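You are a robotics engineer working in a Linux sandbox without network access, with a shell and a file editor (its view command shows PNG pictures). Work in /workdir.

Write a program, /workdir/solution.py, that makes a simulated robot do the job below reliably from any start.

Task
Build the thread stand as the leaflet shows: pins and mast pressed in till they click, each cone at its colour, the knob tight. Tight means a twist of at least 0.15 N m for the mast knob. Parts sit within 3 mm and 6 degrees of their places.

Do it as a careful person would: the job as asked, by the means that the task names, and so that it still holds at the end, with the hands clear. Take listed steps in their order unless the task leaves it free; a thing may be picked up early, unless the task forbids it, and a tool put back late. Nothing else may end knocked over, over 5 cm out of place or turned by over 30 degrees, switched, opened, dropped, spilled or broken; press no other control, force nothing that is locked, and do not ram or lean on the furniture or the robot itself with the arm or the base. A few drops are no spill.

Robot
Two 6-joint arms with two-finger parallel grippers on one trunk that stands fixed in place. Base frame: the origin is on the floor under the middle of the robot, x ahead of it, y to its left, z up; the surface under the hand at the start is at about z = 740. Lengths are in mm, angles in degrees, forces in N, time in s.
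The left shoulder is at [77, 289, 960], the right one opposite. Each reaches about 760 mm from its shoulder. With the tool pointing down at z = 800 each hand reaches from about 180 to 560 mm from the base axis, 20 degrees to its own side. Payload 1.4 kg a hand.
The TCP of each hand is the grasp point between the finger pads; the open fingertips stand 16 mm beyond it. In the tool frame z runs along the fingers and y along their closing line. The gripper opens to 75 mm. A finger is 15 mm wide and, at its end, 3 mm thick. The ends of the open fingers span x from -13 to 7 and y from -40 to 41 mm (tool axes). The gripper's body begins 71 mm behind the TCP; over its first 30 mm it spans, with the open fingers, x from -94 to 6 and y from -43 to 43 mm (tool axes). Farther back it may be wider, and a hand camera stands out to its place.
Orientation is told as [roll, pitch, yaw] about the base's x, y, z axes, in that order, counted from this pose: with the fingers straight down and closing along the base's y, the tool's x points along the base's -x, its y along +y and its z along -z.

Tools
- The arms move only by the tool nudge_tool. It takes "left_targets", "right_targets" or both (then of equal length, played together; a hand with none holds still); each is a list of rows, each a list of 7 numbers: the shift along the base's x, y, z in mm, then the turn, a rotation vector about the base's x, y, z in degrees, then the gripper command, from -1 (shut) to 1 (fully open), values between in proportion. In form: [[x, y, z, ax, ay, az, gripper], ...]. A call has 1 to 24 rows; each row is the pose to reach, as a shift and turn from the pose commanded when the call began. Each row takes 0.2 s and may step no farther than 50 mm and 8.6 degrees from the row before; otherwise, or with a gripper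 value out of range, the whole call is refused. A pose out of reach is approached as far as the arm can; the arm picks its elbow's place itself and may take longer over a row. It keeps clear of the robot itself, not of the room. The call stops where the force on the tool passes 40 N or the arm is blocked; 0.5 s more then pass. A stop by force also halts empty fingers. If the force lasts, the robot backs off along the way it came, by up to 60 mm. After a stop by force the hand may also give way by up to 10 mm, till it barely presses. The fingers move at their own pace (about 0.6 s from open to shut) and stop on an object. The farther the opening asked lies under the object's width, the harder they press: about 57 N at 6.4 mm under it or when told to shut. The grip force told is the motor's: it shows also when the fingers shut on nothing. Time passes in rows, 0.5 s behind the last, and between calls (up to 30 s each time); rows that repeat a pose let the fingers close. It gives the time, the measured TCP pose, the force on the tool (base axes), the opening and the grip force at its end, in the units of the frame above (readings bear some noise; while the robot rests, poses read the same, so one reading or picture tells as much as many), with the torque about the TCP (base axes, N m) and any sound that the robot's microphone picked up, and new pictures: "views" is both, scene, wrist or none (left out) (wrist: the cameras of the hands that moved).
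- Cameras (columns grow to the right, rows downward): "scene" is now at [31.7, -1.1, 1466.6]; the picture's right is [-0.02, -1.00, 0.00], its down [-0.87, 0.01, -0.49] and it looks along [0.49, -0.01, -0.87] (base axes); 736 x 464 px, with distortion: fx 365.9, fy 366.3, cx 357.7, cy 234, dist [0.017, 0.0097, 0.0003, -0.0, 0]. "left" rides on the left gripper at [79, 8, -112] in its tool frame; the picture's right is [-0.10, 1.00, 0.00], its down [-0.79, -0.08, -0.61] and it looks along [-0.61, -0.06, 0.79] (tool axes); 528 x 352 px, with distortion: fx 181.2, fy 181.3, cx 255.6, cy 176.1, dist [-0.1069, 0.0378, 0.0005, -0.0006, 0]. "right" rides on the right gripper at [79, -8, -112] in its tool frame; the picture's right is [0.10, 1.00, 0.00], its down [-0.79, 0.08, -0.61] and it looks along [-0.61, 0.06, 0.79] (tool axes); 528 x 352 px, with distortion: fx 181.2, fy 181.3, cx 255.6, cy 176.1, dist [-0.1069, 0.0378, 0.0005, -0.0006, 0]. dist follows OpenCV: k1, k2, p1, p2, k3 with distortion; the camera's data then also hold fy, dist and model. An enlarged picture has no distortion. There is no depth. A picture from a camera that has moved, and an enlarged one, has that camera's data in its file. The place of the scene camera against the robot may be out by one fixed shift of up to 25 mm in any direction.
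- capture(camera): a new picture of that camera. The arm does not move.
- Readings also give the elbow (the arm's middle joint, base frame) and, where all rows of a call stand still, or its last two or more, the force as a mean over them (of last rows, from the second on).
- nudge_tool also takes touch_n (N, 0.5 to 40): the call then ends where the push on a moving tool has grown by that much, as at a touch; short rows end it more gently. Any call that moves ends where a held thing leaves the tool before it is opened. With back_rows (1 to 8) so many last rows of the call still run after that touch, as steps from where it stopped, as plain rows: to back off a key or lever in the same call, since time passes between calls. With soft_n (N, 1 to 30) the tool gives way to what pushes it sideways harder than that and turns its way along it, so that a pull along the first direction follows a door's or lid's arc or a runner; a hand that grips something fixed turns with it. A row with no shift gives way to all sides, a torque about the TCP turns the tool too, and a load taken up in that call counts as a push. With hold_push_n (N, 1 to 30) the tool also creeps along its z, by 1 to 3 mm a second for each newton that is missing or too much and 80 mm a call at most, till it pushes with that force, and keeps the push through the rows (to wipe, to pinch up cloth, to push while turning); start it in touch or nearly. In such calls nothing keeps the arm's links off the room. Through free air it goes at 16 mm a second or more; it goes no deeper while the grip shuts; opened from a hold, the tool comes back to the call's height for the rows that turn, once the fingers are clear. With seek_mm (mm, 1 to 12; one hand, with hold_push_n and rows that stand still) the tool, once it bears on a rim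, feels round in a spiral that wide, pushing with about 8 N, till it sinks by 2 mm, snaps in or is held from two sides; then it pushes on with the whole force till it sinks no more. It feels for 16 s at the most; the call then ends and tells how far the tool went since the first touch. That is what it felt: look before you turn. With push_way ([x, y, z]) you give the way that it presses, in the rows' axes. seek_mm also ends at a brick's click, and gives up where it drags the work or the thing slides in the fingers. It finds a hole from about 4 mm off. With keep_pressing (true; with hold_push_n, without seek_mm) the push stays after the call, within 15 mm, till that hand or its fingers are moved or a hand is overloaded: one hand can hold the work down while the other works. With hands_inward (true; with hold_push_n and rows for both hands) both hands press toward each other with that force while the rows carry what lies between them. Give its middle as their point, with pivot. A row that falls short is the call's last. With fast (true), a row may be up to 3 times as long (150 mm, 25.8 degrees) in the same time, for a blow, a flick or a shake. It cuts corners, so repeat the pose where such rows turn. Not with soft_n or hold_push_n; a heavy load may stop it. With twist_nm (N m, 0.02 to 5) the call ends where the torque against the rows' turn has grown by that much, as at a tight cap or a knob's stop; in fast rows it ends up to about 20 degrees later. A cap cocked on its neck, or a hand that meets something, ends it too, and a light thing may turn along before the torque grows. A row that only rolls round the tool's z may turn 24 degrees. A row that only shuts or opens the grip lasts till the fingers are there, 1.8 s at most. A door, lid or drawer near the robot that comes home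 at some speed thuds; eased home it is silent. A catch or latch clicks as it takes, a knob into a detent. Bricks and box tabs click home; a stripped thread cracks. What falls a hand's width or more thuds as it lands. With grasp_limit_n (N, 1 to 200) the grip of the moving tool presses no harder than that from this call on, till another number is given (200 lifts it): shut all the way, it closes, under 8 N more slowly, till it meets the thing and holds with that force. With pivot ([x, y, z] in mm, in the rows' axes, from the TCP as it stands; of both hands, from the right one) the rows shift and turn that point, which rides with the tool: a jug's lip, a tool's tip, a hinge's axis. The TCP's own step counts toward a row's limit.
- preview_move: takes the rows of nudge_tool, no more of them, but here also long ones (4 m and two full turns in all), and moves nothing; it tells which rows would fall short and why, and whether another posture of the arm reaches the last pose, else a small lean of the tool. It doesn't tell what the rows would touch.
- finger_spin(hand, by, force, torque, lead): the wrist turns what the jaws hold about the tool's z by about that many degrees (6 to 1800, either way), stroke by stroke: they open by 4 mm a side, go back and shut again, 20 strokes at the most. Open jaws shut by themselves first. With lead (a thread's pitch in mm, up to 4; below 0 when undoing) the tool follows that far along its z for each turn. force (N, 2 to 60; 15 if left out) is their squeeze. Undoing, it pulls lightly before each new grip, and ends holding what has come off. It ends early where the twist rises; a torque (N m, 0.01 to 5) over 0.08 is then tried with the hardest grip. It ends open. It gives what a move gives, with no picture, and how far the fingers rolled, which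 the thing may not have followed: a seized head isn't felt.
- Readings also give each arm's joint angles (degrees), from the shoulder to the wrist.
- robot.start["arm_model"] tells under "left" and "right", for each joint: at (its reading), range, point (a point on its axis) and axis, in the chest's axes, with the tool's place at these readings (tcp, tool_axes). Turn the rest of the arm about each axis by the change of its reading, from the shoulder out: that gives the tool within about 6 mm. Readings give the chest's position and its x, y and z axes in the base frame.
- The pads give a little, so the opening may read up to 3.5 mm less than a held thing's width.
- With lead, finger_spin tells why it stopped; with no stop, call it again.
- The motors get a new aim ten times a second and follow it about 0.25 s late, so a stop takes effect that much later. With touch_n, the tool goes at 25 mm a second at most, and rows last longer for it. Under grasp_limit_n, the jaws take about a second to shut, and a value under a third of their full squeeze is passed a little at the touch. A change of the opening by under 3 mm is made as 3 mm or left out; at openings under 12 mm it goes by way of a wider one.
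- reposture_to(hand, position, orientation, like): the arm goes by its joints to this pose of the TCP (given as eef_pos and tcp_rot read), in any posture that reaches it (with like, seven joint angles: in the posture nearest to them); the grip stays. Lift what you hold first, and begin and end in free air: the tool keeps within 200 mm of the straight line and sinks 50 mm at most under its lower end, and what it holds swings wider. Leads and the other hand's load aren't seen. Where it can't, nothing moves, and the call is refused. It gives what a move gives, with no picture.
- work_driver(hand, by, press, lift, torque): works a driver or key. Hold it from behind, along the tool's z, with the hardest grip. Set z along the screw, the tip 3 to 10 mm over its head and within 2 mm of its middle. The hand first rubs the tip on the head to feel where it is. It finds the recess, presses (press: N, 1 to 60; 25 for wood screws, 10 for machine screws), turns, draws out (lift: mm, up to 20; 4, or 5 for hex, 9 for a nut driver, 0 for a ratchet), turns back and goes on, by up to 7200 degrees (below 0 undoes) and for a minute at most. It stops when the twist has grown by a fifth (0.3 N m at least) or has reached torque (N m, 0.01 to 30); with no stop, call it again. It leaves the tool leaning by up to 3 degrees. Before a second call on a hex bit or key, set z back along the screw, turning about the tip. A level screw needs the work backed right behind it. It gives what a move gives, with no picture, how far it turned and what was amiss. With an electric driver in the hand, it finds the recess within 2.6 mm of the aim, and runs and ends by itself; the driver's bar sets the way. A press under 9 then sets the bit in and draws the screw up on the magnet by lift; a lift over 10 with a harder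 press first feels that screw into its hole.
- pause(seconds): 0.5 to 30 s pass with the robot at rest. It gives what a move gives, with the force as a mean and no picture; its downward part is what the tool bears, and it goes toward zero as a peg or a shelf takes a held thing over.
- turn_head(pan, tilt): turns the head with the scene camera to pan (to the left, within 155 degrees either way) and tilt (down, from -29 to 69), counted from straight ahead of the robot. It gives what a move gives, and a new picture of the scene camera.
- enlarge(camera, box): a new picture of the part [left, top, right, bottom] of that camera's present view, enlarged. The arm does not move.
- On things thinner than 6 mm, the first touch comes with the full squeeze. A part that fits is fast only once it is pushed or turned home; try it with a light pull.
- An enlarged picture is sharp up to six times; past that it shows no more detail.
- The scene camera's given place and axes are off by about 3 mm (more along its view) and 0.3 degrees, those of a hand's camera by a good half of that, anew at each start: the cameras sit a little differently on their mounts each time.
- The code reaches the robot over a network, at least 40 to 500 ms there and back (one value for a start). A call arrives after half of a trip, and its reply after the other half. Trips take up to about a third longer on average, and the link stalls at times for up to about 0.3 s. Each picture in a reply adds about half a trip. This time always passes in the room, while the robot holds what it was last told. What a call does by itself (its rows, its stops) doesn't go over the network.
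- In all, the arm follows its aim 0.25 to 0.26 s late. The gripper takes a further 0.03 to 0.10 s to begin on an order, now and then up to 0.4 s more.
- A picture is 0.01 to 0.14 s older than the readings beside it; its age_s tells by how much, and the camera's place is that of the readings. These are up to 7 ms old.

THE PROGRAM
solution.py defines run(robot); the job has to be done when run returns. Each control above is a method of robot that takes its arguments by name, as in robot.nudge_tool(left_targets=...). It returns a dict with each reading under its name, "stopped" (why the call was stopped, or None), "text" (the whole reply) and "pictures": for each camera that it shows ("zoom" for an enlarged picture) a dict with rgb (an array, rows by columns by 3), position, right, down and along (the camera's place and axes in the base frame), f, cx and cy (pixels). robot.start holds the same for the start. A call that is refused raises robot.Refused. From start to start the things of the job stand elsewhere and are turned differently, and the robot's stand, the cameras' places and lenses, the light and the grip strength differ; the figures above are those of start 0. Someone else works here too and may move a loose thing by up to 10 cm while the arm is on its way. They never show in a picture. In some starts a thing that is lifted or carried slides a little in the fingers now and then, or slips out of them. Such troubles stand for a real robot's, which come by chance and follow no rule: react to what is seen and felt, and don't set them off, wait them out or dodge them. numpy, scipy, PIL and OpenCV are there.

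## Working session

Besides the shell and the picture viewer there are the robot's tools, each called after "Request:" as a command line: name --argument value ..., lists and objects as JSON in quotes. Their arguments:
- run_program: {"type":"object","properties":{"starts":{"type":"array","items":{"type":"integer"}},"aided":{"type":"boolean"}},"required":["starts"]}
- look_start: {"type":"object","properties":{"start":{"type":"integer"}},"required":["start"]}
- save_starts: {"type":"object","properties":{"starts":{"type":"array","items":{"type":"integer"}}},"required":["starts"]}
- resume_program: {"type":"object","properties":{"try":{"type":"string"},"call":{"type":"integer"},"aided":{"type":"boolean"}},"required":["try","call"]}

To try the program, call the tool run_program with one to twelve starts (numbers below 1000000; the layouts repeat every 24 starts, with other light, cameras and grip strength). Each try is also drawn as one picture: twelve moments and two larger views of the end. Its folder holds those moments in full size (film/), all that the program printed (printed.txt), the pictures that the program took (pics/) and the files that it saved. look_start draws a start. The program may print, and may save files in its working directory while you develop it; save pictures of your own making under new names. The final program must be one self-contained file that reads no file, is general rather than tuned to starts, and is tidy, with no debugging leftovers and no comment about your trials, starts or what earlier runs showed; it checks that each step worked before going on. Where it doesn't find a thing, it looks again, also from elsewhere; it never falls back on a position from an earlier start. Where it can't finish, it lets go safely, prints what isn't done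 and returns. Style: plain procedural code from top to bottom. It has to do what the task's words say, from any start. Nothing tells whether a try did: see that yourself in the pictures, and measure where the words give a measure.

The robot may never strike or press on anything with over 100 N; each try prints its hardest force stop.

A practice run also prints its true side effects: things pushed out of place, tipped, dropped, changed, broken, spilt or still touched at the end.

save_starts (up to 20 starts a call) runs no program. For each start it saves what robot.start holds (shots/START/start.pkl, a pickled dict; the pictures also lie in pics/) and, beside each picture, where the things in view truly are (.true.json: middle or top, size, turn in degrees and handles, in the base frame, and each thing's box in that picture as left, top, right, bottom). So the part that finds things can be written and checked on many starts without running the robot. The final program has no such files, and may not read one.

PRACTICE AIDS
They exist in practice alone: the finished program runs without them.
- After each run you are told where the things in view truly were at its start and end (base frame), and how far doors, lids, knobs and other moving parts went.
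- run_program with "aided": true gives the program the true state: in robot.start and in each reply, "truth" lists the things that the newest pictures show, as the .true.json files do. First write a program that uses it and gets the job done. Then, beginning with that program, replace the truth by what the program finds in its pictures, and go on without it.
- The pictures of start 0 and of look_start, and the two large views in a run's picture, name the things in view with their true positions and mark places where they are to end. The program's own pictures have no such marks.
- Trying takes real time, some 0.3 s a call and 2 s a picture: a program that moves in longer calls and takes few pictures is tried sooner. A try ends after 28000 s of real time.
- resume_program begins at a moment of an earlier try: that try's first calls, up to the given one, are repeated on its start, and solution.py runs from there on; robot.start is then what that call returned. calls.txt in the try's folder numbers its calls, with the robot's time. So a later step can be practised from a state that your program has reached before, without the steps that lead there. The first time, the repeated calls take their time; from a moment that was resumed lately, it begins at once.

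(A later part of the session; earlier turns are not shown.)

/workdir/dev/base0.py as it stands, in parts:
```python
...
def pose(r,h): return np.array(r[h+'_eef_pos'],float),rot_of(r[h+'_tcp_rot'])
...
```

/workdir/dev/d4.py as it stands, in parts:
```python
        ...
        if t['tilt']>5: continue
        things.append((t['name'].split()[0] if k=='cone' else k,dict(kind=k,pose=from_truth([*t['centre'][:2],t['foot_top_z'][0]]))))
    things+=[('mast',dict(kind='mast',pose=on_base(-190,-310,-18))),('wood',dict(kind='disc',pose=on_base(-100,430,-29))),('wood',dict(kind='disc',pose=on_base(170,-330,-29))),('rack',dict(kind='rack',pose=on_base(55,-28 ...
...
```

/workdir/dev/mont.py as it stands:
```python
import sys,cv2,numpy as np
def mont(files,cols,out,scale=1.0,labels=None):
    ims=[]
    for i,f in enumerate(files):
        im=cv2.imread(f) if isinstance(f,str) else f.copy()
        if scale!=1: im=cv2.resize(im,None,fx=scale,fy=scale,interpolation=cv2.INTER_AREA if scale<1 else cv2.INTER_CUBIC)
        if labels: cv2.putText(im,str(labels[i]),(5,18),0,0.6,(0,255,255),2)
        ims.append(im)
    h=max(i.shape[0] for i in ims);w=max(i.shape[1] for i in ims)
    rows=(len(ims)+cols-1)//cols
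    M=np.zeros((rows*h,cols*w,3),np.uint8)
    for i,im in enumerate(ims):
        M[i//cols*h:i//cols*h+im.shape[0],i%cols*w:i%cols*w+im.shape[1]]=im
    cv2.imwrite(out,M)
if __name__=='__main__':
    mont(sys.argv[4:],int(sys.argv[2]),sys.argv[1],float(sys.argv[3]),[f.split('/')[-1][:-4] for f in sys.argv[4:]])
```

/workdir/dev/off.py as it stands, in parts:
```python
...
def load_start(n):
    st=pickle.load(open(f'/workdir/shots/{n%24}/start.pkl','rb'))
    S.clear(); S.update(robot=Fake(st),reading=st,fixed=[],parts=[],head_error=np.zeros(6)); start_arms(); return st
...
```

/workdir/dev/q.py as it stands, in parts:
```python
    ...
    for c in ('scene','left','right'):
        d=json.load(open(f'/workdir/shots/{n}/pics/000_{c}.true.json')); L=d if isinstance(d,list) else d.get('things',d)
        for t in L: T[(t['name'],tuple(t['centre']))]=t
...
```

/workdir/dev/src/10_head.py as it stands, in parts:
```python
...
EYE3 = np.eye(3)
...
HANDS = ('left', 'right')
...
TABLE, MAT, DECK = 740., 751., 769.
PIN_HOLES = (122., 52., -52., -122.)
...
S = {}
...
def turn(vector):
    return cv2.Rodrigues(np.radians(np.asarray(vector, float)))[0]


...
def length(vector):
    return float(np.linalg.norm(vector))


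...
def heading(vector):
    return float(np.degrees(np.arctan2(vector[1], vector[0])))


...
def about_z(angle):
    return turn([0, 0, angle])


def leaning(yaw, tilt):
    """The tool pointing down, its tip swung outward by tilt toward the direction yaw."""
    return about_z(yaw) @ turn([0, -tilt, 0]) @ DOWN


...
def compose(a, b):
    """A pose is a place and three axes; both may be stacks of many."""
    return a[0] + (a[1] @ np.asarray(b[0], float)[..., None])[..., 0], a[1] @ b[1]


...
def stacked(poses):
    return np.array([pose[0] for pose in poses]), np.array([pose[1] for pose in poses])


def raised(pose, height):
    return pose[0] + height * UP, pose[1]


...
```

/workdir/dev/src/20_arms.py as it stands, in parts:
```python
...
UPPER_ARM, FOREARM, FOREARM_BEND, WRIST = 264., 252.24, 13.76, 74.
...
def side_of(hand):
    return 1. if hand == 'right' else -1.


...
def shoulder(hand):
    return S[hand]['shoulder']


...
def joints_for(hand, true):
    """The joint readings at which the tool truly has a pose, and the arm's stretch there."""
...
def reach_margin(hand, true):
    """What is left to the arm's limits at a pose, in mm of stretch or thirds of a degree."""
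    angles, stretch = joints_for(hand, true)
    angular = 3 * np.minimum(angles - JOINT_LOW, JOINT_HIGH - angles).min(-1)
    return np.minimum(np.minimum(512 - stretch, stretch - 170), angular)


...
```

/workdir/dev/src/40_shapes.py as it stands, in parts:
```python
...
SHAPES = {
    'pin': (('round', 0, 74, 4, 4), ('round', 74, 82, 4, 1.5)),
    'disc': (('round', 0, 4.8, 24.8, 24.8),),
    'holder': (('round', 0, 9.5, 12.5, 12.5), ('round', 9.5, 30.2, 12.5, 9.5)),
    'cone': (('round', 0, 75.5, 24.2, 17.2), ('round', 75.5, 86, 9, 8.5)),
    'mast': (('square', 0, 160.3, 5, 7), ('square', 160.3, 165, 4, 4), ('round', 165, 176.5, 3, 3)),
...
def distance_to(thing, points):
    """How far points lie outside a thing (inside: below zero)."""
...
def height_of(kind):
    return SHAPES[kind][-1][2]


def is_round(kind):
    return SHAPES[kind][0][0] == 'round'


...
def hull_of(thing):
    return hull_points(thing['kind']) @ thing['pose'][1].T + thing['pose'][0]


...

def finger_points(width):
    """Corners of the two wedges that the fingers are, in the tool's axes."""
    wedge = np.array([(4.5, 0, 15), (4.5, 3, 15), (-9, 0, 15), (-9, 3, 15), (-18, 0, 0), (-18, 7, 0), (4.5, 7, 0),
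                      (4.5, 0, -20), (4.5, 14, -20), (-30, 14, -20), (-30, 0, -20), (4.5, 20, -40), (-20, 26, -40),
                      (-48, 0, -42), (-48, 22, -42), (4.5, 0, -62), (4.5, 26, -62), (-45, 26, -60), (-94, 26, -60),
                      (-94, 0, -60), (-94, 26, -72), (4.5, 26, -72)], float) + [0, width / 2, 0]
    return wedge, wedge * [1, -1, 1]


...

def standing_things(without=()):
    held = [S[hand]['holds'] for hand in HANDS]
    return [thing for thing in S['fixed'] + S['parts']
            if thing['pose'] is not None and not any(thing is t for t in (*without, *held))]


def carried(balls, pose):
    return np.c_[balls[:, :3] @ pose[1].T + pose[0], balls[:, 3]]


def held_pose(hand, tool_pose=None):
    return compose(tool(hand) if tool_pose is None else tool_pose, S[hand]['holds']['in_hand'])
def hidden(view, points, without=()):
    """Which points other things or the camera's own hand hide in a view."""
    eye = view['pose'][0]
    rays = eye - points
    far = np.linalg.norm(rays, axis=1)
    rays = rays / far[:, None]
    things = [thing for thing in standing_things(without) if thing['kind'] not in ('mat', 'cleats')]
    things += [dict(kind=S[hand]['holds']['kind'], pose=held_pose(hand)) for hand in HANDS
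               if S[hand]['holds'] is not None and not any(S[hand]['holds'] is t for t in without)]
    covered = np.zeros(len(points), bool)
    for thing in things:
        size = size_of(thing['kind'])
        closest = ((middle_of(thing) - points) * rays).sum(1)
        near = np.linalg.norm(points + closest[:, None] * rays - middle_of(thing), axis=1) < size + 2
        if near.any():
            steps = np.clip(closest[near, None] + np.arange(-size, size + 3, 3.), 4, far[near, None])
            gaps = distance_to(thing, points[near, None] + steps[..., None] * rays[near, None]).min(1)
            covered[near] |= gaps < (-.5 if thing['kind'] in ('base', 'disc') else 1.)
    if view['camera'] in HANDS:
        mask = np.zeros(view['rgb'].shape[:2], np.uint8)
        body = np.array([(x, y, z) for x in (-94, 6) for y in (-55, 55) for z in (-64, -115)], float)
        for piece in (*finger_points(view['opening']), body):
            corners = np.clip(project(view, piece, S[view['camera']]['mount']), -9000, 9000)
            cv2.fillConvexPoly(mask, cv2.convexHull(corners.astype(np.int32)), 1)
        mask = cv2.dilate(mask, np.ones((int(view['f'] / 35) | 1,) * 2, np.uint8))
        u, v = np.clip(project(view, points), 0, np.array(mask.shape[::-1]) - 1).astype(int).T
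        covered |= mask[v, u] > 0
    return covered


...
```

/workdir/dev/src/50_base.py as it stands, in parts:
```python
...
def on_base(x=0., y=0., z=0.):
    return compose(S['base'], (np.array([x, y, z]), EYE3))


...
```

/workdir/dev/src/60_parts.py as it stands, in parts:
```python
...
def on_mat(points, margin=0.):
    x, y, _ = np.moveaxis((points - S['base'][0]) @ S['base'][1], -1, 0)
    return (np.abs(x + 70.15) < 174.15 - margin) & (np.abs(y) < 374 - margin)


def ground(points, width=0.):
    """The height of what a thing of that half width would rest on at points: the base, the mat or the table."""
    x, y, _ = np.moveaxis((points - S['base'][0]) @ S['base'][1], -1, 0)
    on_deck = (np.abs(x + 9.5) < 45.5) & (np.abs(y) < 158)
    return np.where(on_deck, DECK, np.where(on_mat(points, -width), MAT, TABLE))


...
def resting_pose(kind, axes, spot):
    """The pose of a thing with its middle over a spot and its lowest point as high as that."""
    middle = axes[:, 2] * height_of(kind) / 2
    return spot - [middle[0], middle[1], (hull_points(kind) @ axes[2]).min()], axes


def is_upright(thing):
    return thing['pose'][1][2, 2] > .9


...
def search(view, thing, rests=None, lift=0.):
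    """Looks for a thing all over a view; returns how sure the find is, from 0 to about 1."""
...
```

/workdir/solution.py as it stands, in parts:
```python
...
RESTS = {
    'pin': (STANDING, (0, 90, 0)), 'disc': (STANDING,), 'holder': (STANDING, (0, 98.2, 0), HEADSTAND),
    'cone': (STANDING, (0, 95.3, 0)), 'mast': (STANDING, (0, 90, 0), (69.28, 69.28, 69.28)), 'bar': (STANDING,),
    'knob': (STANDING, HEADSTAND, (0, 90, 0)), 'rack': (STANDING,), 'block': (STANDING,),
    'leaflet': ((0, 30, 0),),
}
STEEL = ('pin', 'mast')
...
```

```bash
cd /workdir/dev; python3 - <<'E'
import re
s=open('src/40_shapes.py').read()
a=s.index('def finger_points'); b=s.index('def standing_things')
s=s[:a]+'''# A finger's sections from its tip back: z, the least x and the thickness (tool axes).
FINGER = np.array([(15, -9, 3), (0, -18, 7), (-20, -30, 14), (-42, -48, 24), (-60, -56, 26)], float)


def finger_points(width):
    """Points all over the two fingers, in the tool's axes."""
    points = []
    for z in (15, 8, 0, -10, -20, -31, -42, -52, -60):
        low, thick = (np.interp(-z, -FINGER[:, 0], FINGER[:, k]) for k in (1, 2))
        points += [(x, y + width / 2, z) for x in np.linspace(low, 4.5, 2 + int(-low / 15)) for y in (0, thick)]
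    return np.array(points), np.array(points) * [1, -1, 1]


def hand_balls(hand):
    """Balls (x, y, z, radius) in the tool's axes that cover the shut hand, and how each goes along as it opens."""
    lens, axes = S[hand]['mount']
    camera = lens - 11 * axes[:, 2]
    body = [(x, y, -73, 12) for x in (-84, -64, -44, -24, -4) for y in (-42, -14, 14, 42)]
    body += [(-44, 0, -112, 32), (-44, 0, -150, 34), (-44, 0, -185, 45), (-85, 0, -105, 18), (*camera, 19)]
    body += [(x, camera[1], -124, 10) for x in (5, 25, 45, 65)]
    fingers = finger_points(0)
    balls = np.vstack([np.c_[np.vstack(fingers), np.zeros(2 * len(fingers[0]))], body])
    return balls, np.r_[np.repeat([.5, -.5], len(fingers[0])), np.zeros(len(body))]


def forearm_points(hand, poses):
    """Points along the forearm and the wrist, for a stack of the tool's poses."""
    first, second, third, fourth = np.radians(joints_for(hand, poses)[0].T[:4])
    slopes = np.stack([second, second + third - np.radians(FOREARM_BEND), second + third + fourth], 1)
    links = np.array([(UPPER_ARM, FOREARM * share, 0) for share in (.4, .6, .8, 1)] + [(UPPER_ARM, FOREARM, WRIST)]).T
    out, azimuth = 20 + np.sin(slopes) @ links, side_of(hand) * first[:, None]
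    points = np.stack([out * np.cos(azimuth), out * np.sin(azimuth), np.cos(slopes) @ links], -1)
    return points + shoulder(hand) + S[hand]['errors'][6:9]


def gaps(points, radii, things, far=40.):
    """For each row of balls, the least gap to any of the things, up to far."""
    least = np.full(len(points), far)
    low, high = points.min(1) - radii.max() - far, points.max(1) + radii.max() + far
    for thing in things:
        hull = hull_of(thing)
        rows = np.flatnonzero((low < hull.max(0)).all(1) & (high > hull.min(0)).all(1))
        offsets = np.abs(points[rows] - (hull.max(0) + hull.min(0)) / 2) - np.ptp(hull, axis=0) / 2
        row, column = np.nonzero(np.maximum(np.maximum(offsets[..., 0], offsets[..., 1]), offsets[..., 2]) < radii + far)
        np.minimum.at(least, rows[row], distance_to(thing, points[rows[row], column]) - radii[column])
    return least


def arm_points(hand, poses, widths):
    """The balls of a hand and its forearm in the room, for a stack of poses: their middles and their radii."""
    balls, spread = hand_balls(hand)
    points = balls[:, :3] @ np.swapaxes(poses[1], 1, 2) + poses[0][:, None]
    points += spread[:, None] * (np.reshape(widths, (-1, 1)) * poses[1][:, :, 1])[:, None]
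    forearm = forearm_points(hand, poses)
    return np.concatenate([points, forearm], 1), np.r_[balls[:, 3], np.full(forearm.shape[1], 40.)]


'''+s[b:]
s=s.replace('''def carried(balls, pose):
    return np.c_[balls[:, :3] @ pose[1].T + pose[0], balls[:, 3]]


''','')
s=s.replace("for z in (-64, -115)], float)","for z in (-60, -115)], float)")
open('src/40_shapes.py','w').write(s)
E
cat > src/70_plan.py <<'E'


# ---------------------------------------------------------------- planning

# Points of the pads (x and z in the tool's axes), from their middle to the corners of their tip.
PADS = ((-2.5, 2), (-2.5, 7), (-2.5, 11), (1.5, 12.7), (-6, 12.7))

# Where a thing may be taken: how far along its y, how high, from which side, and what that costs.
HOLDS = {
    'pin': ((0, 60, 0, 0), (0, 48, 0, .5), (0, 70, 0, .5)),
    'disc': ((0, 2.4, 0, 0),),
    'holder': ((0, 14, 0, 0), (0, 21, 0, 1)),
    'cone': ((0, 50, 0, 0), (0, 38, 0, 1), (0, 64, 0, .5)),
    'mast': tuple((0, z, yaw, cost) for z, cost in ((110, 0), (80, .5), (138, .5)) for yaw in (0, 90)),
    'bar': tuple((y, 4, 90, abs(y) / 40) for y in (-120, -90, -60, -30, 0)),
    'knob': ((0, 6.5, 0, 0),),
}
PAD_COSTS = {'disc': (0, 0, 0, 1.5, 1.5), 'holder': (0, 0, .7, 3, 3), 'bar': (0, 0, 1, 4, 4), 'knob': (0, 0, .5, 2, 2)}
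LOW_THINGS = ('mat', 'cleats', 'base', 'disc')
SPARE = 7.
HOP = 6.
PIN_TOP = DECK - SOCKET + 82


@functools.cache
def grasps(kind):
    """All ways to hold a thing: the tool's poses in the thing's axes, the widths and the costs."""
    poses, widths, costs = [], [], []
    form, low, high, a, b = SHAPES[kind][kind == 'holder']
    tilts = np.arange(-60, 61, 5.) if kind in ('disc', 'bar') else np.r_[np.arange(-60, 60, 7.5), np.arange(60, 151, 15.)]
    for (y, z, yaw, cost), tilt in itertools.product(HOLDS[kind], tilts):
        for (x, depth), extra in zip(PADS, PAD_COSTS.get(kind, (0, .7, 2, 5, 5))):
            axes = leaning(yaw, tilt)
            poses.append(([0, y, z] - axes @ [x, 0, depth], axes))
            widths.append(2 * (np.interp(z - 8, (low, high), (a, b)) if form == 'round' else a if yaw else b))
            costs.append(cost + extra)
    return stacked(poses), np.array(widths), np.array(costs)


def twins(kind, pose):
    """The poses that look like a pose."""
    turns = np.array([about_z(yaw) for yaw in range(0, 360, 15 if is_round(kind) else 180)])
    return compose(pose, (np.zeros((len(turns), 3)), turns))


def way_out(thing, pose):
    """How far a thing has to be lifted from a pose till it is free."""
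    holes = np.array([on_base(0, y)[0] for y in PIN_HOLES])
    if thing['kind'] in STEEL and pose[1][2, 2] > .9:
        return SOCKET if ground(pose[0]) == DECK else 23.
    if np.linalg.norm((holes - pose[0])[:, :2], axis=1).min() < 8:
        return PIN_TOP - pose[0][2]
    return max(0., on_base(0, 0, height_of('mast') - SOCKET)[0][2] - pose[0][2]) if pose[0][2] > PIN_TOP else 0.


def grasp_costs(hand, thing, pose, drop=0.):
    """What each grasp costs with the thing at a pose, and the tool's pose for it."""
    poses, widths, _ = grasps(thing['kind'])
    places, axes = twins(thing['kind'], pose)
    tools = compose((places[:, None], axes[:, None]), poses)
    costs = np.full(tools[0].shape[:2], np.inf)
    margin = reach_margin(hand, tools)
    able = (margin > 0) & (tools[1][..., 2, 2] < -.2) & (np.abs(tools[1][..., 2, 1]) < .55)
    able &= compose(tools, ((-2, 0, 15), EYE3))[0][..., 2] + drop > ground(pose[0], 20) - 12 * (ground(pose[0]) < DECK)
    chosen = tools[0][able], tools[1][able]
    if able.any():
        margin = np.minimum(margin[able], reach_margin(hand, raised(chosen, way_out(thing, pose) + 10)))
        points, radii = arm_points(hand, chosen, np.broadcast_to(widths + 2 * SPARE, able.shape)[able])
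        points[..., 2] += drop
        others = standing_things([thing])
        wary = radii + np.minimum(np.linalg.norm(points[0] - points[0, 0], axis=1) / 15, 6) * (radii > 0)
        floor = np.minimum((points[..., 2] - wary).min(1) - TABLE, 10)
        floor = np.minimum(floor, gaps(points, wary, [t for t in others if t['kind'] in LOW_THINGS], 10.))
        able[able] = keep = (floor > -.3) & (margin > 0)
        points, floor, margin = points[keep], floor[keep], margin[keep]
    if able.any():
        gap = gaps(points, radii, [t for t in others if t['kind'] not in LOW_THINGS], 25.)
        own = gaps(points, radii, [dict(thing, pose=raised(pose, drop))], 4.)
        angles = joints_for(hand, (tools[0][able], tools[1][able]))[0]
        steep = np.degrees(np.arccos(-tools[1][able][:, 2, 2]))
        cost = 5 * np.exp(-margin / 10) + 3 * np.exp(-floor / 1.5) + 12 * np.exp(-gap / 4) + 2 * np.exp(-gap / 12)
        cost += ((angles[:, 4] - 90) / 50) ** 2 + (angles[:, 5] / 100) ** 2 + ((steep - 25) / 35) ** 2
        costs[able] = np.where((gap > 0) & (own > 2), cost, np.inf)
    best, each = costs.argmin(0), np.arange(len(widths))
    return costs[best, each], (tools[0][best, each], tools[1][best, each])


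def free_places(thing, lying):
    """Places where a thing can be put down, to be taken anew or by the other hand."""
    kind, others = thing['kind'], standing_things([thing])
    if kind in STEEL and not lying:
        holes = [on_base(0, y, 4 - SOCKET) for y in PIN_HOLES * (kind == 'pin')]
        return [hole for hole in holes if not any(length(hole[0] - t['pose'][0]) < 15 for t in others)]
    spots = np.array([on_base(x, y, MAT - DECK)[0] for x in range(-220, 1, 12) for y in range(-216, 217, 12)])
    far = np.max([np.linalg.norm((spots - shoulder(hand))[:, :2], axis=1) for hand in HANDS], 0)
    places = []
    for yaw in range(0, 360, 30) if lying else (0,):
        axes = S['base'][1] @ about_z(yaw) @ turn(RESTS[kind][lying])
        hulls = hull_of(dict(kind=kind, pose=resting_pose(kind, axes, np.zeros(3)))) + spots[:, None]
        room = gaps(hulls, np.zeros(hulls.shape[1]), [t for t in others if t['kind'] != 'mat'], 45.)
        worth = np.where((room > 12) & on_mat(hulls, 25 if lying else 8).all(1), room - far / 10, -np.inf)
        for _ in range(2 if lying else 4):
            if np.isfinite(worth.max()):
                best = spots[worth.argmax()]
                places.append(resting_pose(kind, axes, best))
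                worth[np.linalg.norm(spots - best, axis=1) < 90] = -np.inf
    return places


def plan(thing, goal, limit=np.inf):
    """The first move of the cheapest way to bring a thing to its goal, if that costs less than the limit."""
    kind = thing['kind']
    _, widths, extras = grasps(kind)
    places = [thing['pose'], goal]
    tables = [[grasp_costs(hand, thing, thing['pose']) for hand in HANDS],
              [grasp_costs(hand, thing, goal, {'disc': 8., 'holder': 4.}.get(kind, 0.)) for hand in HANDS]]
    best = None
    for stage in range(2 + (kind not in ('disc', 'bar'))):
        least = sum(min(costs.min() for costs, _ in table) for table in tables[:2])
        if least + (HOP, 2 * HOP + 3, 2 * HOP + 6)[stage] >= limit:
            break
        for place in free_places(thing, stage == 2) if stage else ():
            places.append(place)
            tables.append([grasp_costs(hand, thing, place) for hand in HANDS])
        costs = np.array([[costs + extras / 2 for costs, _ in table] for table in tables])
        moves = costs[:, None] + costs + HOP
        rest = np.where(np.arange(len(places)) == 1, 0, np.inf)
        for _ in range(3):
            rest = np.minimum(rest, (moves.min((2, 3)) + rest).min(1))
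        totals = moves[0] + rest[:, None, None]
        to, side, k = np.unravel_index(totals.argmin(), totals.shape)
        if totals.min() < limit:
            limit = totals.min()
            take, give = ((tables[at][side][1][0][k], tables[at][side][1][1][k]) for at in (0, to))
            best = dict(cost=limit, thing=thing, hand=HANDS[side], width=widths[k], take=take, give=give,
                        place=places[to], last=to == 1)
    return best
E
cat > p1.py <<'E'
from off import *
import json,time
def world(n):
    load_start(n); T={}
    for c in ('scene','left','right'):
        for t in json.load(open(f'/workdir/shots/{n}/pics/000_{c}.true.json'))['things']: T[(t['name'],tuple(t['centre']))]=t
    b=[t for t in T.values() if 'bar' in t['name']][0]['centre']; S['base']=(np.array([b[0]+170,b[1]-10,769.]),EYE3); S['labels']=('yellow','green','red','blue')
    S['fixed']=[dict(kind='mat',pose=on_base(-70,0,TABLE-DECK)),dict(kind='cleats',pose=on_base(-9.5,0,MAT-DECK)),dict(kind='base',pose=on_base(-9.5,0,MAT-DECK)),
      dict(kind='rack',pose=on_base(55,-280,-18)),dict(kind='block',pose=on_base(-190,-310,-18)),dict(kind='leaflet',pose=(on_base(140,0,-29)[0],turn([0,30,0])))]
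    P=[dict(kind='pin',pose=on_base(55,-212.5-45*k,-18)) for k in range(4)]+[dict(kind='mast',pose=on_base(-190,-310,-18)),dict(kind='bar',pose=on_base(-170,10,-10))]
    P+=[dict(kind='disc',pose=on_base(x,y,-10)) for x in(-195,-110) for y in(240,325)]
    for t in T.values():
        k=t['name'].split()[-1]
        if k in('cone','holder'):
            c=np.array(t['centre']); p=dict(kind=k)
            if k=='cone': p['colour']=t['name'].split()[0]
            if t['tilt']>30:
                yaw=(t['yaw']+90 if k=='holder' else heading(c-S['base'][0]-[60,325,0])*.5)
                p['pose']=resting_pose(k,about_z(yaw)@turn(RESTS[k][1]),np.r_[c[:2],TABLE])
            else: p['pose']=(np.r_[c[:2],t['foot_top_z'][0]],EYE3)
            P.append(p)
    P.append(dict(kind='knob',pose=on_base(-110,-185,-18)))
    S['parts']=P
def desc(m):
    def one(t):
        a=joints_for(m['hand'],t)[0]; return f"t{np.degrees(np.arccos(-t[1][2,2])):.0f}m{reach_margin(m['hand'],t):.0f}"
    return f"{m['hand'][0].upper()}{m['cost']:.0f}({one(m['take'])}>{one(m['give'])}{'' if m['last'] else ' via' if m['place'][1][2,2]>.9 else ' LAY'})"
if __name__=='__main__':
  for n in map(int,sys.argv[1:]):
    world(n); t0=time.time(); print('==',n,S['base'][0])
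    for kind,z,ys in (('pin',-12,PIN_HOLES),('disc',0,PIN_HOLES[::-1]),('holder',4.8,PIN_HOLES),('cone',4.8,PIN_HOLES[::-1]),('mast',-12,(0,)),('bar',148.3,(0,)),('knob',162,(0,))):
        ys=list(ys); o=[]; cnt=0
        while ys and cnt<14:
            cnt+=1; best=None
            for rank,y in enumerate(ys if kind=='cone' else ys[:1]):
                for p in sorted(S['parts'],key=lambda p:not is_upright(p)):
                    if p['kind']==kind and not p.get('done') and (kind!='cone' or p['colour']==S['labels'][PIN_HOLES.index(y)]):
                        m=plan(p,on_base(0,y,z),best['rank']-1.5*rank if best else np.inf)
                        if m: best=dict(m,y=y,rank=m['cost']+1.5*rank)
            if not best: o.append('FAIL'); y=ys.pop(0); continue
            o.append(f"{best['y']:.0f}"+desc(best)); best['thing']['pose']=best['place']
            if best['last']: best['thing']['done']=True; ys.remove(best['y'])
        print('  ',kind,' '.join(o),f'[{time.time()-t0:.0f}s]')
E
python3 p1.py 0 7
```

```text
== 0 [490.  10. 769.]
   pin 122R7(t38m155>t38m31) 52R7(t30m122>t30m46) -52R7(t30m120>t30m106) -122R7(t23m82>t23m105) [4s]
   disc -122R8(t35m42>t35m170) -52L7(t30m48>t30m69) 52L7(t20m90>t20m81) 122L8(t15m31>t15m88) [6s]
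   holder 122L8(t30m50>t30m152) 52L7(t30m54>t30m120) -52R8(t23m129>t23m81) -122R9(t15m76>t15m79) [9s]
   cone -52L7(t30m137>t30m57) 52L7(t30m32>t30m114) 122L7(t30m133>t30m136) -122L9(t45m75>t45m66) [13s]
   mast 0R8(t30m39>t30m39) [13s]
   bar 0L11(t35m103>t35m37) [14s]
   knob 0L11(t30m45>t30m37) [14s]
== 7 [590. -40. 769.]
   pin 122R8(t52m113>t52m42) 52R7(t45m84>t45m55) -52R7(t38m53>t38m70) -122R7(t38m49>t38m92) [1s]
   disc -122R8(t35m39>t35m88) -52R9(t45m27>t45m80) 52L9(t40m101>t40m41) 122L8(t30m59>t30m45) [2s]
   holder 122L8(t38m81>t38m73) 52L9(t38m116>t38m41) -52R9(t30m42>t30m47) -122R15(t41m40>t60m149) [4s]
   cone -52L8(t52m147>t52m37) 52L8(t45m53>t45m62) 122L7(t38m126>t38m65) -122L14(t38m29>t38m125 via) -122R7(t38m129>t38m87) [10s]
   mast 0R8(t45m40>t45m55) [10s]
   bar FAIL [10s]
   knob 0R10(t45m91>t45m48) [10s]
```

```bash
cd /workdir/dev; (python3 p1.py 1 2 3 4 5 6 8 9 10 11 12 > /tmp/p1a.txt &  python3 p1.py 13 14 15 16 17 18 19 20 21 22 23 > /tmp/p1b.txt; wait); cat /tmp/p1a.txt /tmp/p1b.txt | python3 -c "
import sys,re
for l in sys.stdin:
    if l.startswith('=='): print('\n'+l.strip(),end=' '); continue
    w=re.findall(r'-?\d+[LR]\d+\([^)]*\)|FAIL',l); k=l.split()[0]
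    bad=[x for x in w if x=='FAIL' or int(re.search(r'[LR](\d+)',x).group(1))>=12]
    if bad: print('|',k,' '.join(bad),end=' ')
    if k=='knob': print(l.split()[-1],end='')
"
```

```text
== 1 [490. -90. 769.] | holder -122R13(t46m140>t52m62) | cone 52L18(t40m21>t40m31 LAY) [18s]
== 2 [540.  10. 769.] | bar 0L14(t50m119>t50m21) [9s]
== 3 [ 490. -140.  769.] [14s]
== 4 [540. -40. 769.] | cone -122L26(t42m6>t40m107 LAY) | bar 0R14(t50m116>t50m24) [20s]
== 5 [540.  10. 769.] | bar 0L14(t50m118>t50m21) [10s]
== 6 [ 490. -140.  769.] | holder -122R19(t8m85>t8m83 LAY) [15s]
== 8 [540. -90. 769.] | holder -122R23(t26m23>t22m74 LAY) -122L12(t38m55>t60m19) | cone -122R13(t60m4>t60m108) | bar 0R12(t30m40>t30m23) [11s]
== 9 [ 490. -140.  769.] | holder -122R19(t8m45>t8m83 LAY) [14s]
== 10 [490. 110. 769.] [14s]
== 11 [490. -90. 769.] [13s]
== 12 [490. -90. 769.] | cone -122L12(t52m109>t52m24) [14s]
== 13 [440.  60. 769.] [17s]
== 14 [490. 110. 769.] | holder -122R13(t38m94>t60m132) [13s]
== 15 [490. -90. 769.] | holder -122R18(t38m16>t60m65) | cone 52L18(t40m36>t40m31 LAY) [19s]
== 16 [540. -90. 769.] | cone -122L15(t45m24>t45m150 via) | bar 0R12(t30m40>t30m23) [14s]
== 17 [490. -40. 769.] | cone 52L18(t25m16>t25m51 LAY) [18s]
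== 18 [490. -40. 769.] | holder -122R18(t23m118>t23m120 LAY) [14s]
== 19 [540. -90. 769.] | cone -122R12(t60m8>t60m106) 52L29(t42m2>t40m53 LAY) | bar 0R12(t30m40>t30m23) [11s]
== 20 [490. -90. 769.] | holder -122R21(t16m57>t7m44 LAY) | cone -122L12(t52m111>t52m24) [16s]
== 21 [540. -90. 769.] | holder -122R12(t46m58>t52m56) | bar 0R12(t30m40>t30m23) [9s]
== 22 [490.  10. 769.] | holder -122R14(t38m118>t60m82) [14s]
== 23 [540. -90. 769.] | bar 0R12(t30m40>t30m23) [10s]
```

```bash
cd /workdir/dev; cat > q.py <<'E'
from p1 import *
for n in (7,2):
  world(n); print(n,shoulder('right'),shoulder('left'))
  for h in HANDS:
    sg=side_of(h)
    for skew,yaw in ((0,0),(5,0),(10,0),(15,0),(0,10),(0,20)):
        o=[]
        for y in (-132,-120,-90,-60):
            best=[]
            for t in (30,40,45,50,55,60,70):
                R=about_z(-sg*yaw)@turn([0,-skew,0]); g=(np.array([0,sg*y,4])-leaning(sg*90,t)@[-2.5,0,7],leaning(sg*90,t))
                T=compose((on_base(0,0,148.3)[0],R),g); best.append(f"{min(reach_margin(h,T),reach_margin(h,raised(T,20))):.0f}")
            o.append(f'{y}:'+','.join(best))
        print(h,skew,yaw,'  '.join(o))
E
python3 q.py
```

```text
7 [  60.1 -300.1  959.9] [ 60.1 299.9 959.9]
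left 0 0 -132:-55,-42,-35,-28,-22,-16,-2  -120:-58,-43,-36,-29,-22,-15,1  -90:-65,-48,-40,-31,-23,-14,5  -60:-74,-55,-45,-35,-26,-16,7
left 5 0 -132:-36,-22,-16,-10,-4,1,13  -120:-38,-24,-17,-11,-4,2,15  -90:-46,-29,-21,-14,-6,2,19  -60:-54,-36,-27,-18,-9,0,20
left 10 0 -132:-15,-3,3,8,13,18,27  -120:-18,-5,2,7,13,18,29  -90:-26,-10,-3,4,11,18,33  -60:-35,-17,-9,-1,8,16,33
left 15 0 -132:5,17,22,27,31,35,42  -120:2,15,21,26,31,35,44  -90:-6,9,16,22,28,34,46  -60:-16,1,9,17,24,31,45
left 0 10 -132:-21,1,12,23,35,46,72  -120:-26,-3,9,20,32,45,71  -90:-38,-13,-1,12,25,38,66  -60:-51,-25,-11,2,16,30,58
left 0 20 -132:9,39,54,69,85,100,100  -120:3,33,49,64,80,95,104  -90:-14,18,34,50,66,82,112  -60:-32,1,17,34,50,67,98
right 0 0 -132:-45,-38,-35,-32,-30,-28,-32  -120:-46,-38,-34,-31,-28,-26,-24  -90:-49,-39,-34,-29,-24,-20,-13  -60:-54,-41,-34,-28,-22,-16,-4
right 5 0 -132:-25,-19,-16,-14,-12,-12,-19  -120:-26,-18,-15,-12,-10,-9,-9  -90:-29,-19,-15,-10,-7,-3,2  -60:-34,-22,-16,-10,-5,0,11
right 10 0 -132:-4,1,3,5,6,5,1  -120:-5,2,4,6,8,8,6  -90:-9,1,5,8,11,14,17  -60:-14,-2,3,8,13,17,26
right 15 0 -132:17,22,23,24,24,23,16  -120:16,22,24,25,26,26,21  -90:12,21,24,27,29,31,32  -60:7,18,23,27,31,34,40
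right 0 10 -132:-10,6,14,21,29,36,52  -120:-13,4,12,20,29,37,55  -90:-21,-2,8,17,27,37,59  -60:-30,-9,1,12,23,34,59
right 0 20 -132:23,47,59,71,84,97,77  -120:18,43,56,68,81,94,80  -90:5,32,45,59,73,87,88  -60:-9,19,34,48,63,78,96
2 [  60.  -300.   960.2] [ 60.  300.  960.2]
left 0 0 -132:-7,8,13,17,22,25,31  -120:-15,7,13,18,23,28,35  -90:-12,5,12,19,25,32,45  -60:-16,1,9,17,25,34,52
left 5 0 -132:17,27,32,36,39,42,46  -120:16,27,32,36,41,44,50  -90:10,24,30,37,43,48,58  -60:3,20,27,35,43,50,63
left 10 0 -132:37,47,51,54,57,59,55  -120:36,46,51,55,58,61,56  -90:30,43,49,55,60,65,60  -60:23,39,46,53,60,66,65
left 15 0 -132:58,67,70,73,75,76,55  -120:56,66,70,74,76,78,57  -90:50,63,68,73,78,82,62  -60:43,58,65,71,77,83,68
left 0 10 -132:32,51,60,70,79,89,63  -120:28,48,58,68,78,89,66  -90:18,40,52,63,75,87,72  -60:7,31,43,56,69,82,80
left 0 20 -132:63,90,104,118,125,112,86  -120:57,85,99,114,127,114,90  -90:43,72,87,103,118,122,99  -60:26,58,73,89,105,122,108
right 0 0 -132:-17,7,13,18,24,29,38  -120:-14,6,12,19,25,31,42  -90:-13,2,10,18,26,33,50  -60:-21,-3,6,15,24,34,55
right 5 0 -132:14,26,32,37,41,46,53  -120:12,25,31,37,42,47,57  -90:6,21,29,36,43,50,61  -60:-2,16,24,33,41,50,66
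right 10 0 -132:34,46,51,55,59,63,57  -120:32,44,50,55,60,64,58  -90:25,40,47,54,60,66,63  -60:17,34,42,50,58,66,69
right 15 0 -132:55,65,70,74,77,80,58  -120:52,64,69,74,78,81,60  -90:45,60,66,72,78,83,66  -60:36,53,61,68,75,82,72
right 0 10 -132:29,49,60,70,81,92,68  -120:25,46,57,68,79,91,70  -90:14,37,49,62,74,87,77  -60:1,27,40,53,67,80,85
right 0 20 -132:59,88,102,117,130,117,93  -120:53,83,97,112,128,120,97  -90:37,68,84,100,116,127,106  -60:20,52,69,85,102,118,114
```

```bash
cd /workdir/dev; cat ../runs/009_start5/log.txt 2>/dev/null | cut -c1-330 | tail -42; ls ../runs/009_start5 ../runs/008_start5 | head -40
```

```text
[5 5s] base [544.4   0.8 769. ] [ 0.   0.  -0.1] [  0.    0.  -11.7   0.    0.1   0. ] ('yellow', 'green', 'red', 'blue')
[7 10s] locate right [ 2.2 -8.1  4.1 -1.1  0.4 -0.2] 0.94 296 
[9 13s] locate right [-0.2 -1.4 -2.3  0.1  0.1  0.2] 0.87 262 
[11 15s] locate right [ 1.  -2.5 -1.5 -0.  -0.1 -0.1] 0.93 299 
[11 15s] errors [-0.2  0.3 -0.2  0.7  0.4 -0.3  3.7 -7.7  0.2  1.8  0.1 -1.3  0.   0.1 -0.   0.4 -0.7 -0.5 -0.   0.  -0.1]
[14 19s] locate right [-1.3  0.1  0.2  0.2 -0.2 -0.1] 0.79 89 
[14 19s] pre right at [ 599.2 -211.5  851.4] miss [ 0.   0.2  3.4  0.1 -0.5 -0. ] F [-0.7, 0.2, 1.4] T [-0.01, 0.06, 0.05] w 30.0 g 0.1
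[15 21s] at right at [ 597.6 -212.   812.3] miss [-1.5 -0.3 -0.7 -0.1  0.3  0. ] F [-0.1, 0.1, 0.5] T [-0.02, 0.04, 0.03] w 30.0 g 0.1
[16 22s] settled right at [ 598.7 -211.4  812.5] miss [-0.5  0.3 -0.5 -0.   0.1  0.1] F [-3.4, -1.6, 1.0] T [-0.01, -0.02, -0.02] w 30.0 g 0.0
[17 22s] locate right [ 0.8 -0.2 -0.7  0.1 -0.2  0. ] 0.77 95 
[17 22s] seen right at [ 599.7 -211.5  812.1] miss [ 0.5  0.2 -0.9  0.  -0.1  0.1] F [-3.4, -1.6, 1.0] T [-0.01, -0.02, -0.02] w 30.0 g 0.0
[23 27s] shut right at [ 600.  -211.6  814.4] miss [ 0.8  0.1  1.4  0.  -0.1  0. ] F [0.5, 0.0, 0.1] T [0.03, -0.02, -0.03] w 6.8 g 54.4
[24 29s] lifted right at [ 599.4 -212.8  861.2]   F [-0.1, -0.4, -1.9] T [0.0, -0.06, -0.01] w 6.8 g 53.5
[26 31s] locate right [-1.1 -0.5 -2.3 -0.1 -0.1  0. ] 0.88 158 
[27 33s] over right at [544.2  51.9 834.5] miss [-1.  -1.5 -1.8 -0.3  0.3 -0. ] F [0.4, 0.4, 0.7] T [0.0, 0.07, -0.02] w 6.8 g 54.0
[33 39s] settled right at [547.1  54.2 839.2] miss [ 1.9  0.8  2.8 -0.1  0.  -0. ] F [-2.8, -1.8, 0.3] T [0.05, -0.05, -0.01] w 6.8 g 53.7
[34 39s] locate right [-0.1 -0.  -1.   0.  -0.1  0. ] 0.86 155 
[34 39s] seen right at [547.1  54.3 838.6] miss [ 1.9  0.9  2.2 -0.  -0.  -0. ] F [-2.8, -1.8, 0.3] T [0.05, -0.05, -0.01] w 6.8 g 53.7
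[37 42s] settled right at [545.2  53.8 836.8] miss [-0.   0.4  0.4  0.1 -0.2 -0. ] F [3.3, 3.7, -0.9] T [0.02, 0.03, 0.0] w 6.8 g 54.3
[40 42s]   SAYS nudge_tool stopped in row 11 (right hand): the force on the tool changed by as much as was asked; the commanded pose now lies on the row's line, as far along as the tool got | 
[40 45s] touch right at [546.   53.5 824.2] miss [ 0.8  0.1 -8.1  0.4 -0.4 -0.1] F [-0.8, -0.7, 1.2] T [0.0, 0.03, 0.0] w 6.8 g 53.7
[42 45s]   SAYS nudge_tool stopped in row 3 (right hand): it sank and bears again, or is held from two sides; the commanded pose is now the measured one | the right tool went since the first touch: [1.0, 1.2, -5.1] | heard: snap
[42 53s] seek right at [545.7  57.3 817. ] miss [  0.5   4.  -15.3   3.7  -5.9  -0.3] F [-5.7, -5.6, 3.9] T [0.07, -0.1, 0.02] w 6.8 g 54.6
[44 55s] open right at [546.7  56.7 818.8] miss [  1.4   3.3 -13.5   3.8  -6.1  -0.4] F [0.1, -0.1, 0.4] T [0.0, 0.01, -0.01] w 29.8 g 0.0
[48 62s] locate right [ 0.1  0.4  0.3  0.2 -0.2 -0.1] 0.83 79 
[48 62s] pre right at [ 594.1 -256.2  846.4] miss [-5.   0.5 -1.6  0.6  1.2 -0.1] F [-0.6, 0.0, 1.9] T [-0.03, 0.05, -0.03] w 29.8 g 0.0
[49 63s] at right at [ 596.6 -256.6  807.4] miss [-2.5  0.2 -5.6  0.   1.   0.1] F [0.8, 0.1, 1.2] T [0.03, 0.06, 0.01] w 29.8 g 0.0
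[52 66s] settled right at [ 598.8 -257.   813.1] miss [-0.2 -0.3  0.1 -0.1 -0.   0.1] F [3.0, 0.0, -1.1] T [0.05, 0.0, 0.01] w 29.8 g 0.2
[53 66s] locate right [-0.4  0.4 -0.8  0.1 -0.1 -0. ] 0.73 61 
[53 66s] seen right at [ 598.5 -256.7  812.4] miss [-0.6  0.1 -0.6 -0.  -0.1  0.1] F [3.0, 0.0, -1.1] T [0.05, 0.0, 0.01] w 29.8 g 0.2
[56 68s] shut right at [ 598.3 -256.6  812.6] miss [-0.8  0.2 -0.4 -0.1 -0.   0. ] F [-0.7, 0.0, 0.7] T [0.05, 0.0, 0.01] w 6.5 g 54.6
[57 70s] lifted right at [ 596.8 -256.7  857.1]   F [-0.4, 0.0, -2.5] T [0.01, -0.03, -0.06] w 6.5 g 54.2
[59 72s] locate right [ 0.1  0.4 -0.1  0.1  0.1  0.1] 0.91 266 
[60 74s] over right at [ 540.1 -122.1  829.3] miss [-3.4 -0.6 -5.3 -0.2  0.8  0.2] F [-0.6, -0.5, 2.4] T [-0.04, 0.07, -0.01] w 6.5 g 54.3
[66 80s] settled right at [ 544.1 -121.7  835.5] miss [ 0.6 -0.3  0.9  0.1 -0.2 -0. ] F [2.2, 0.1, -1.3] T [0.0, -0.01, 0.01] w 6.5 g 53.8
[67 80s] locate right [-0.3  0.1 -0.6 -0.  -0.   0.1] 0.89 260 
[67 80s] seen right at [ 543.8 -121.8  835. ] miss [ 0.3 -0.3  0.4  0.1 -0.2  0. ] F [2.2, 0.1, -1.3] T [0.0, -0.01, 0.01] w 6.5 g 53.8
[67 80s] settled right at [ 543.8 -121.8  835. ] miss [ 0.3 -0.3  0.4  0.1 -0.2  0. ] F [2.2, 0.1, -1.3] T [0.0, -0.01, 0.01] w 6.5 g 53.8
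[70 80s]   SAYS nudge_tool stopped in row 3 (right hand): it sank and bears again, or is held from two sides; the commanded pose is now the measured one | the right tool went since the first touch: [2.4, 0.2, -5.6] | heard: snap
[70 94s] seek right at [ 547.5 -121.7  815.5] miss [  4.   -0.3 -15.1   4.7  -9.1   0.5] F [-7.0, -3.0, 8.5] T [-0.13, -0.12, -0.06] w 6.8 g 54.0
[72 96s] open right at [ 547.6 -121.   816.7] miss [  4.1   0.4 -13.9   4.8  -9.2   0.5] F [-0.6, 0.0, -0.7] T [0.03, 0.01, -0.02] w 29.5 g 0.1
../runs/008_start5:
calls.txt
film
film.png
log.pkl
pics
printed.txt
solution.py

../runs/009_start5:
0021_grasp.jpg
0022_graspS.jpg
0038_over.jpg
0039_overS.jpg
0041_in.jpg
0043_in.jpg
0054_grasp.jpg
0055_graspS.jpg
0068_over.jpg
0069_overS.jpg
0071_in.jpg
0075_end.jpg
calls.txt
film
film.png
log.txt
pics
printed.txt
solution.py
```

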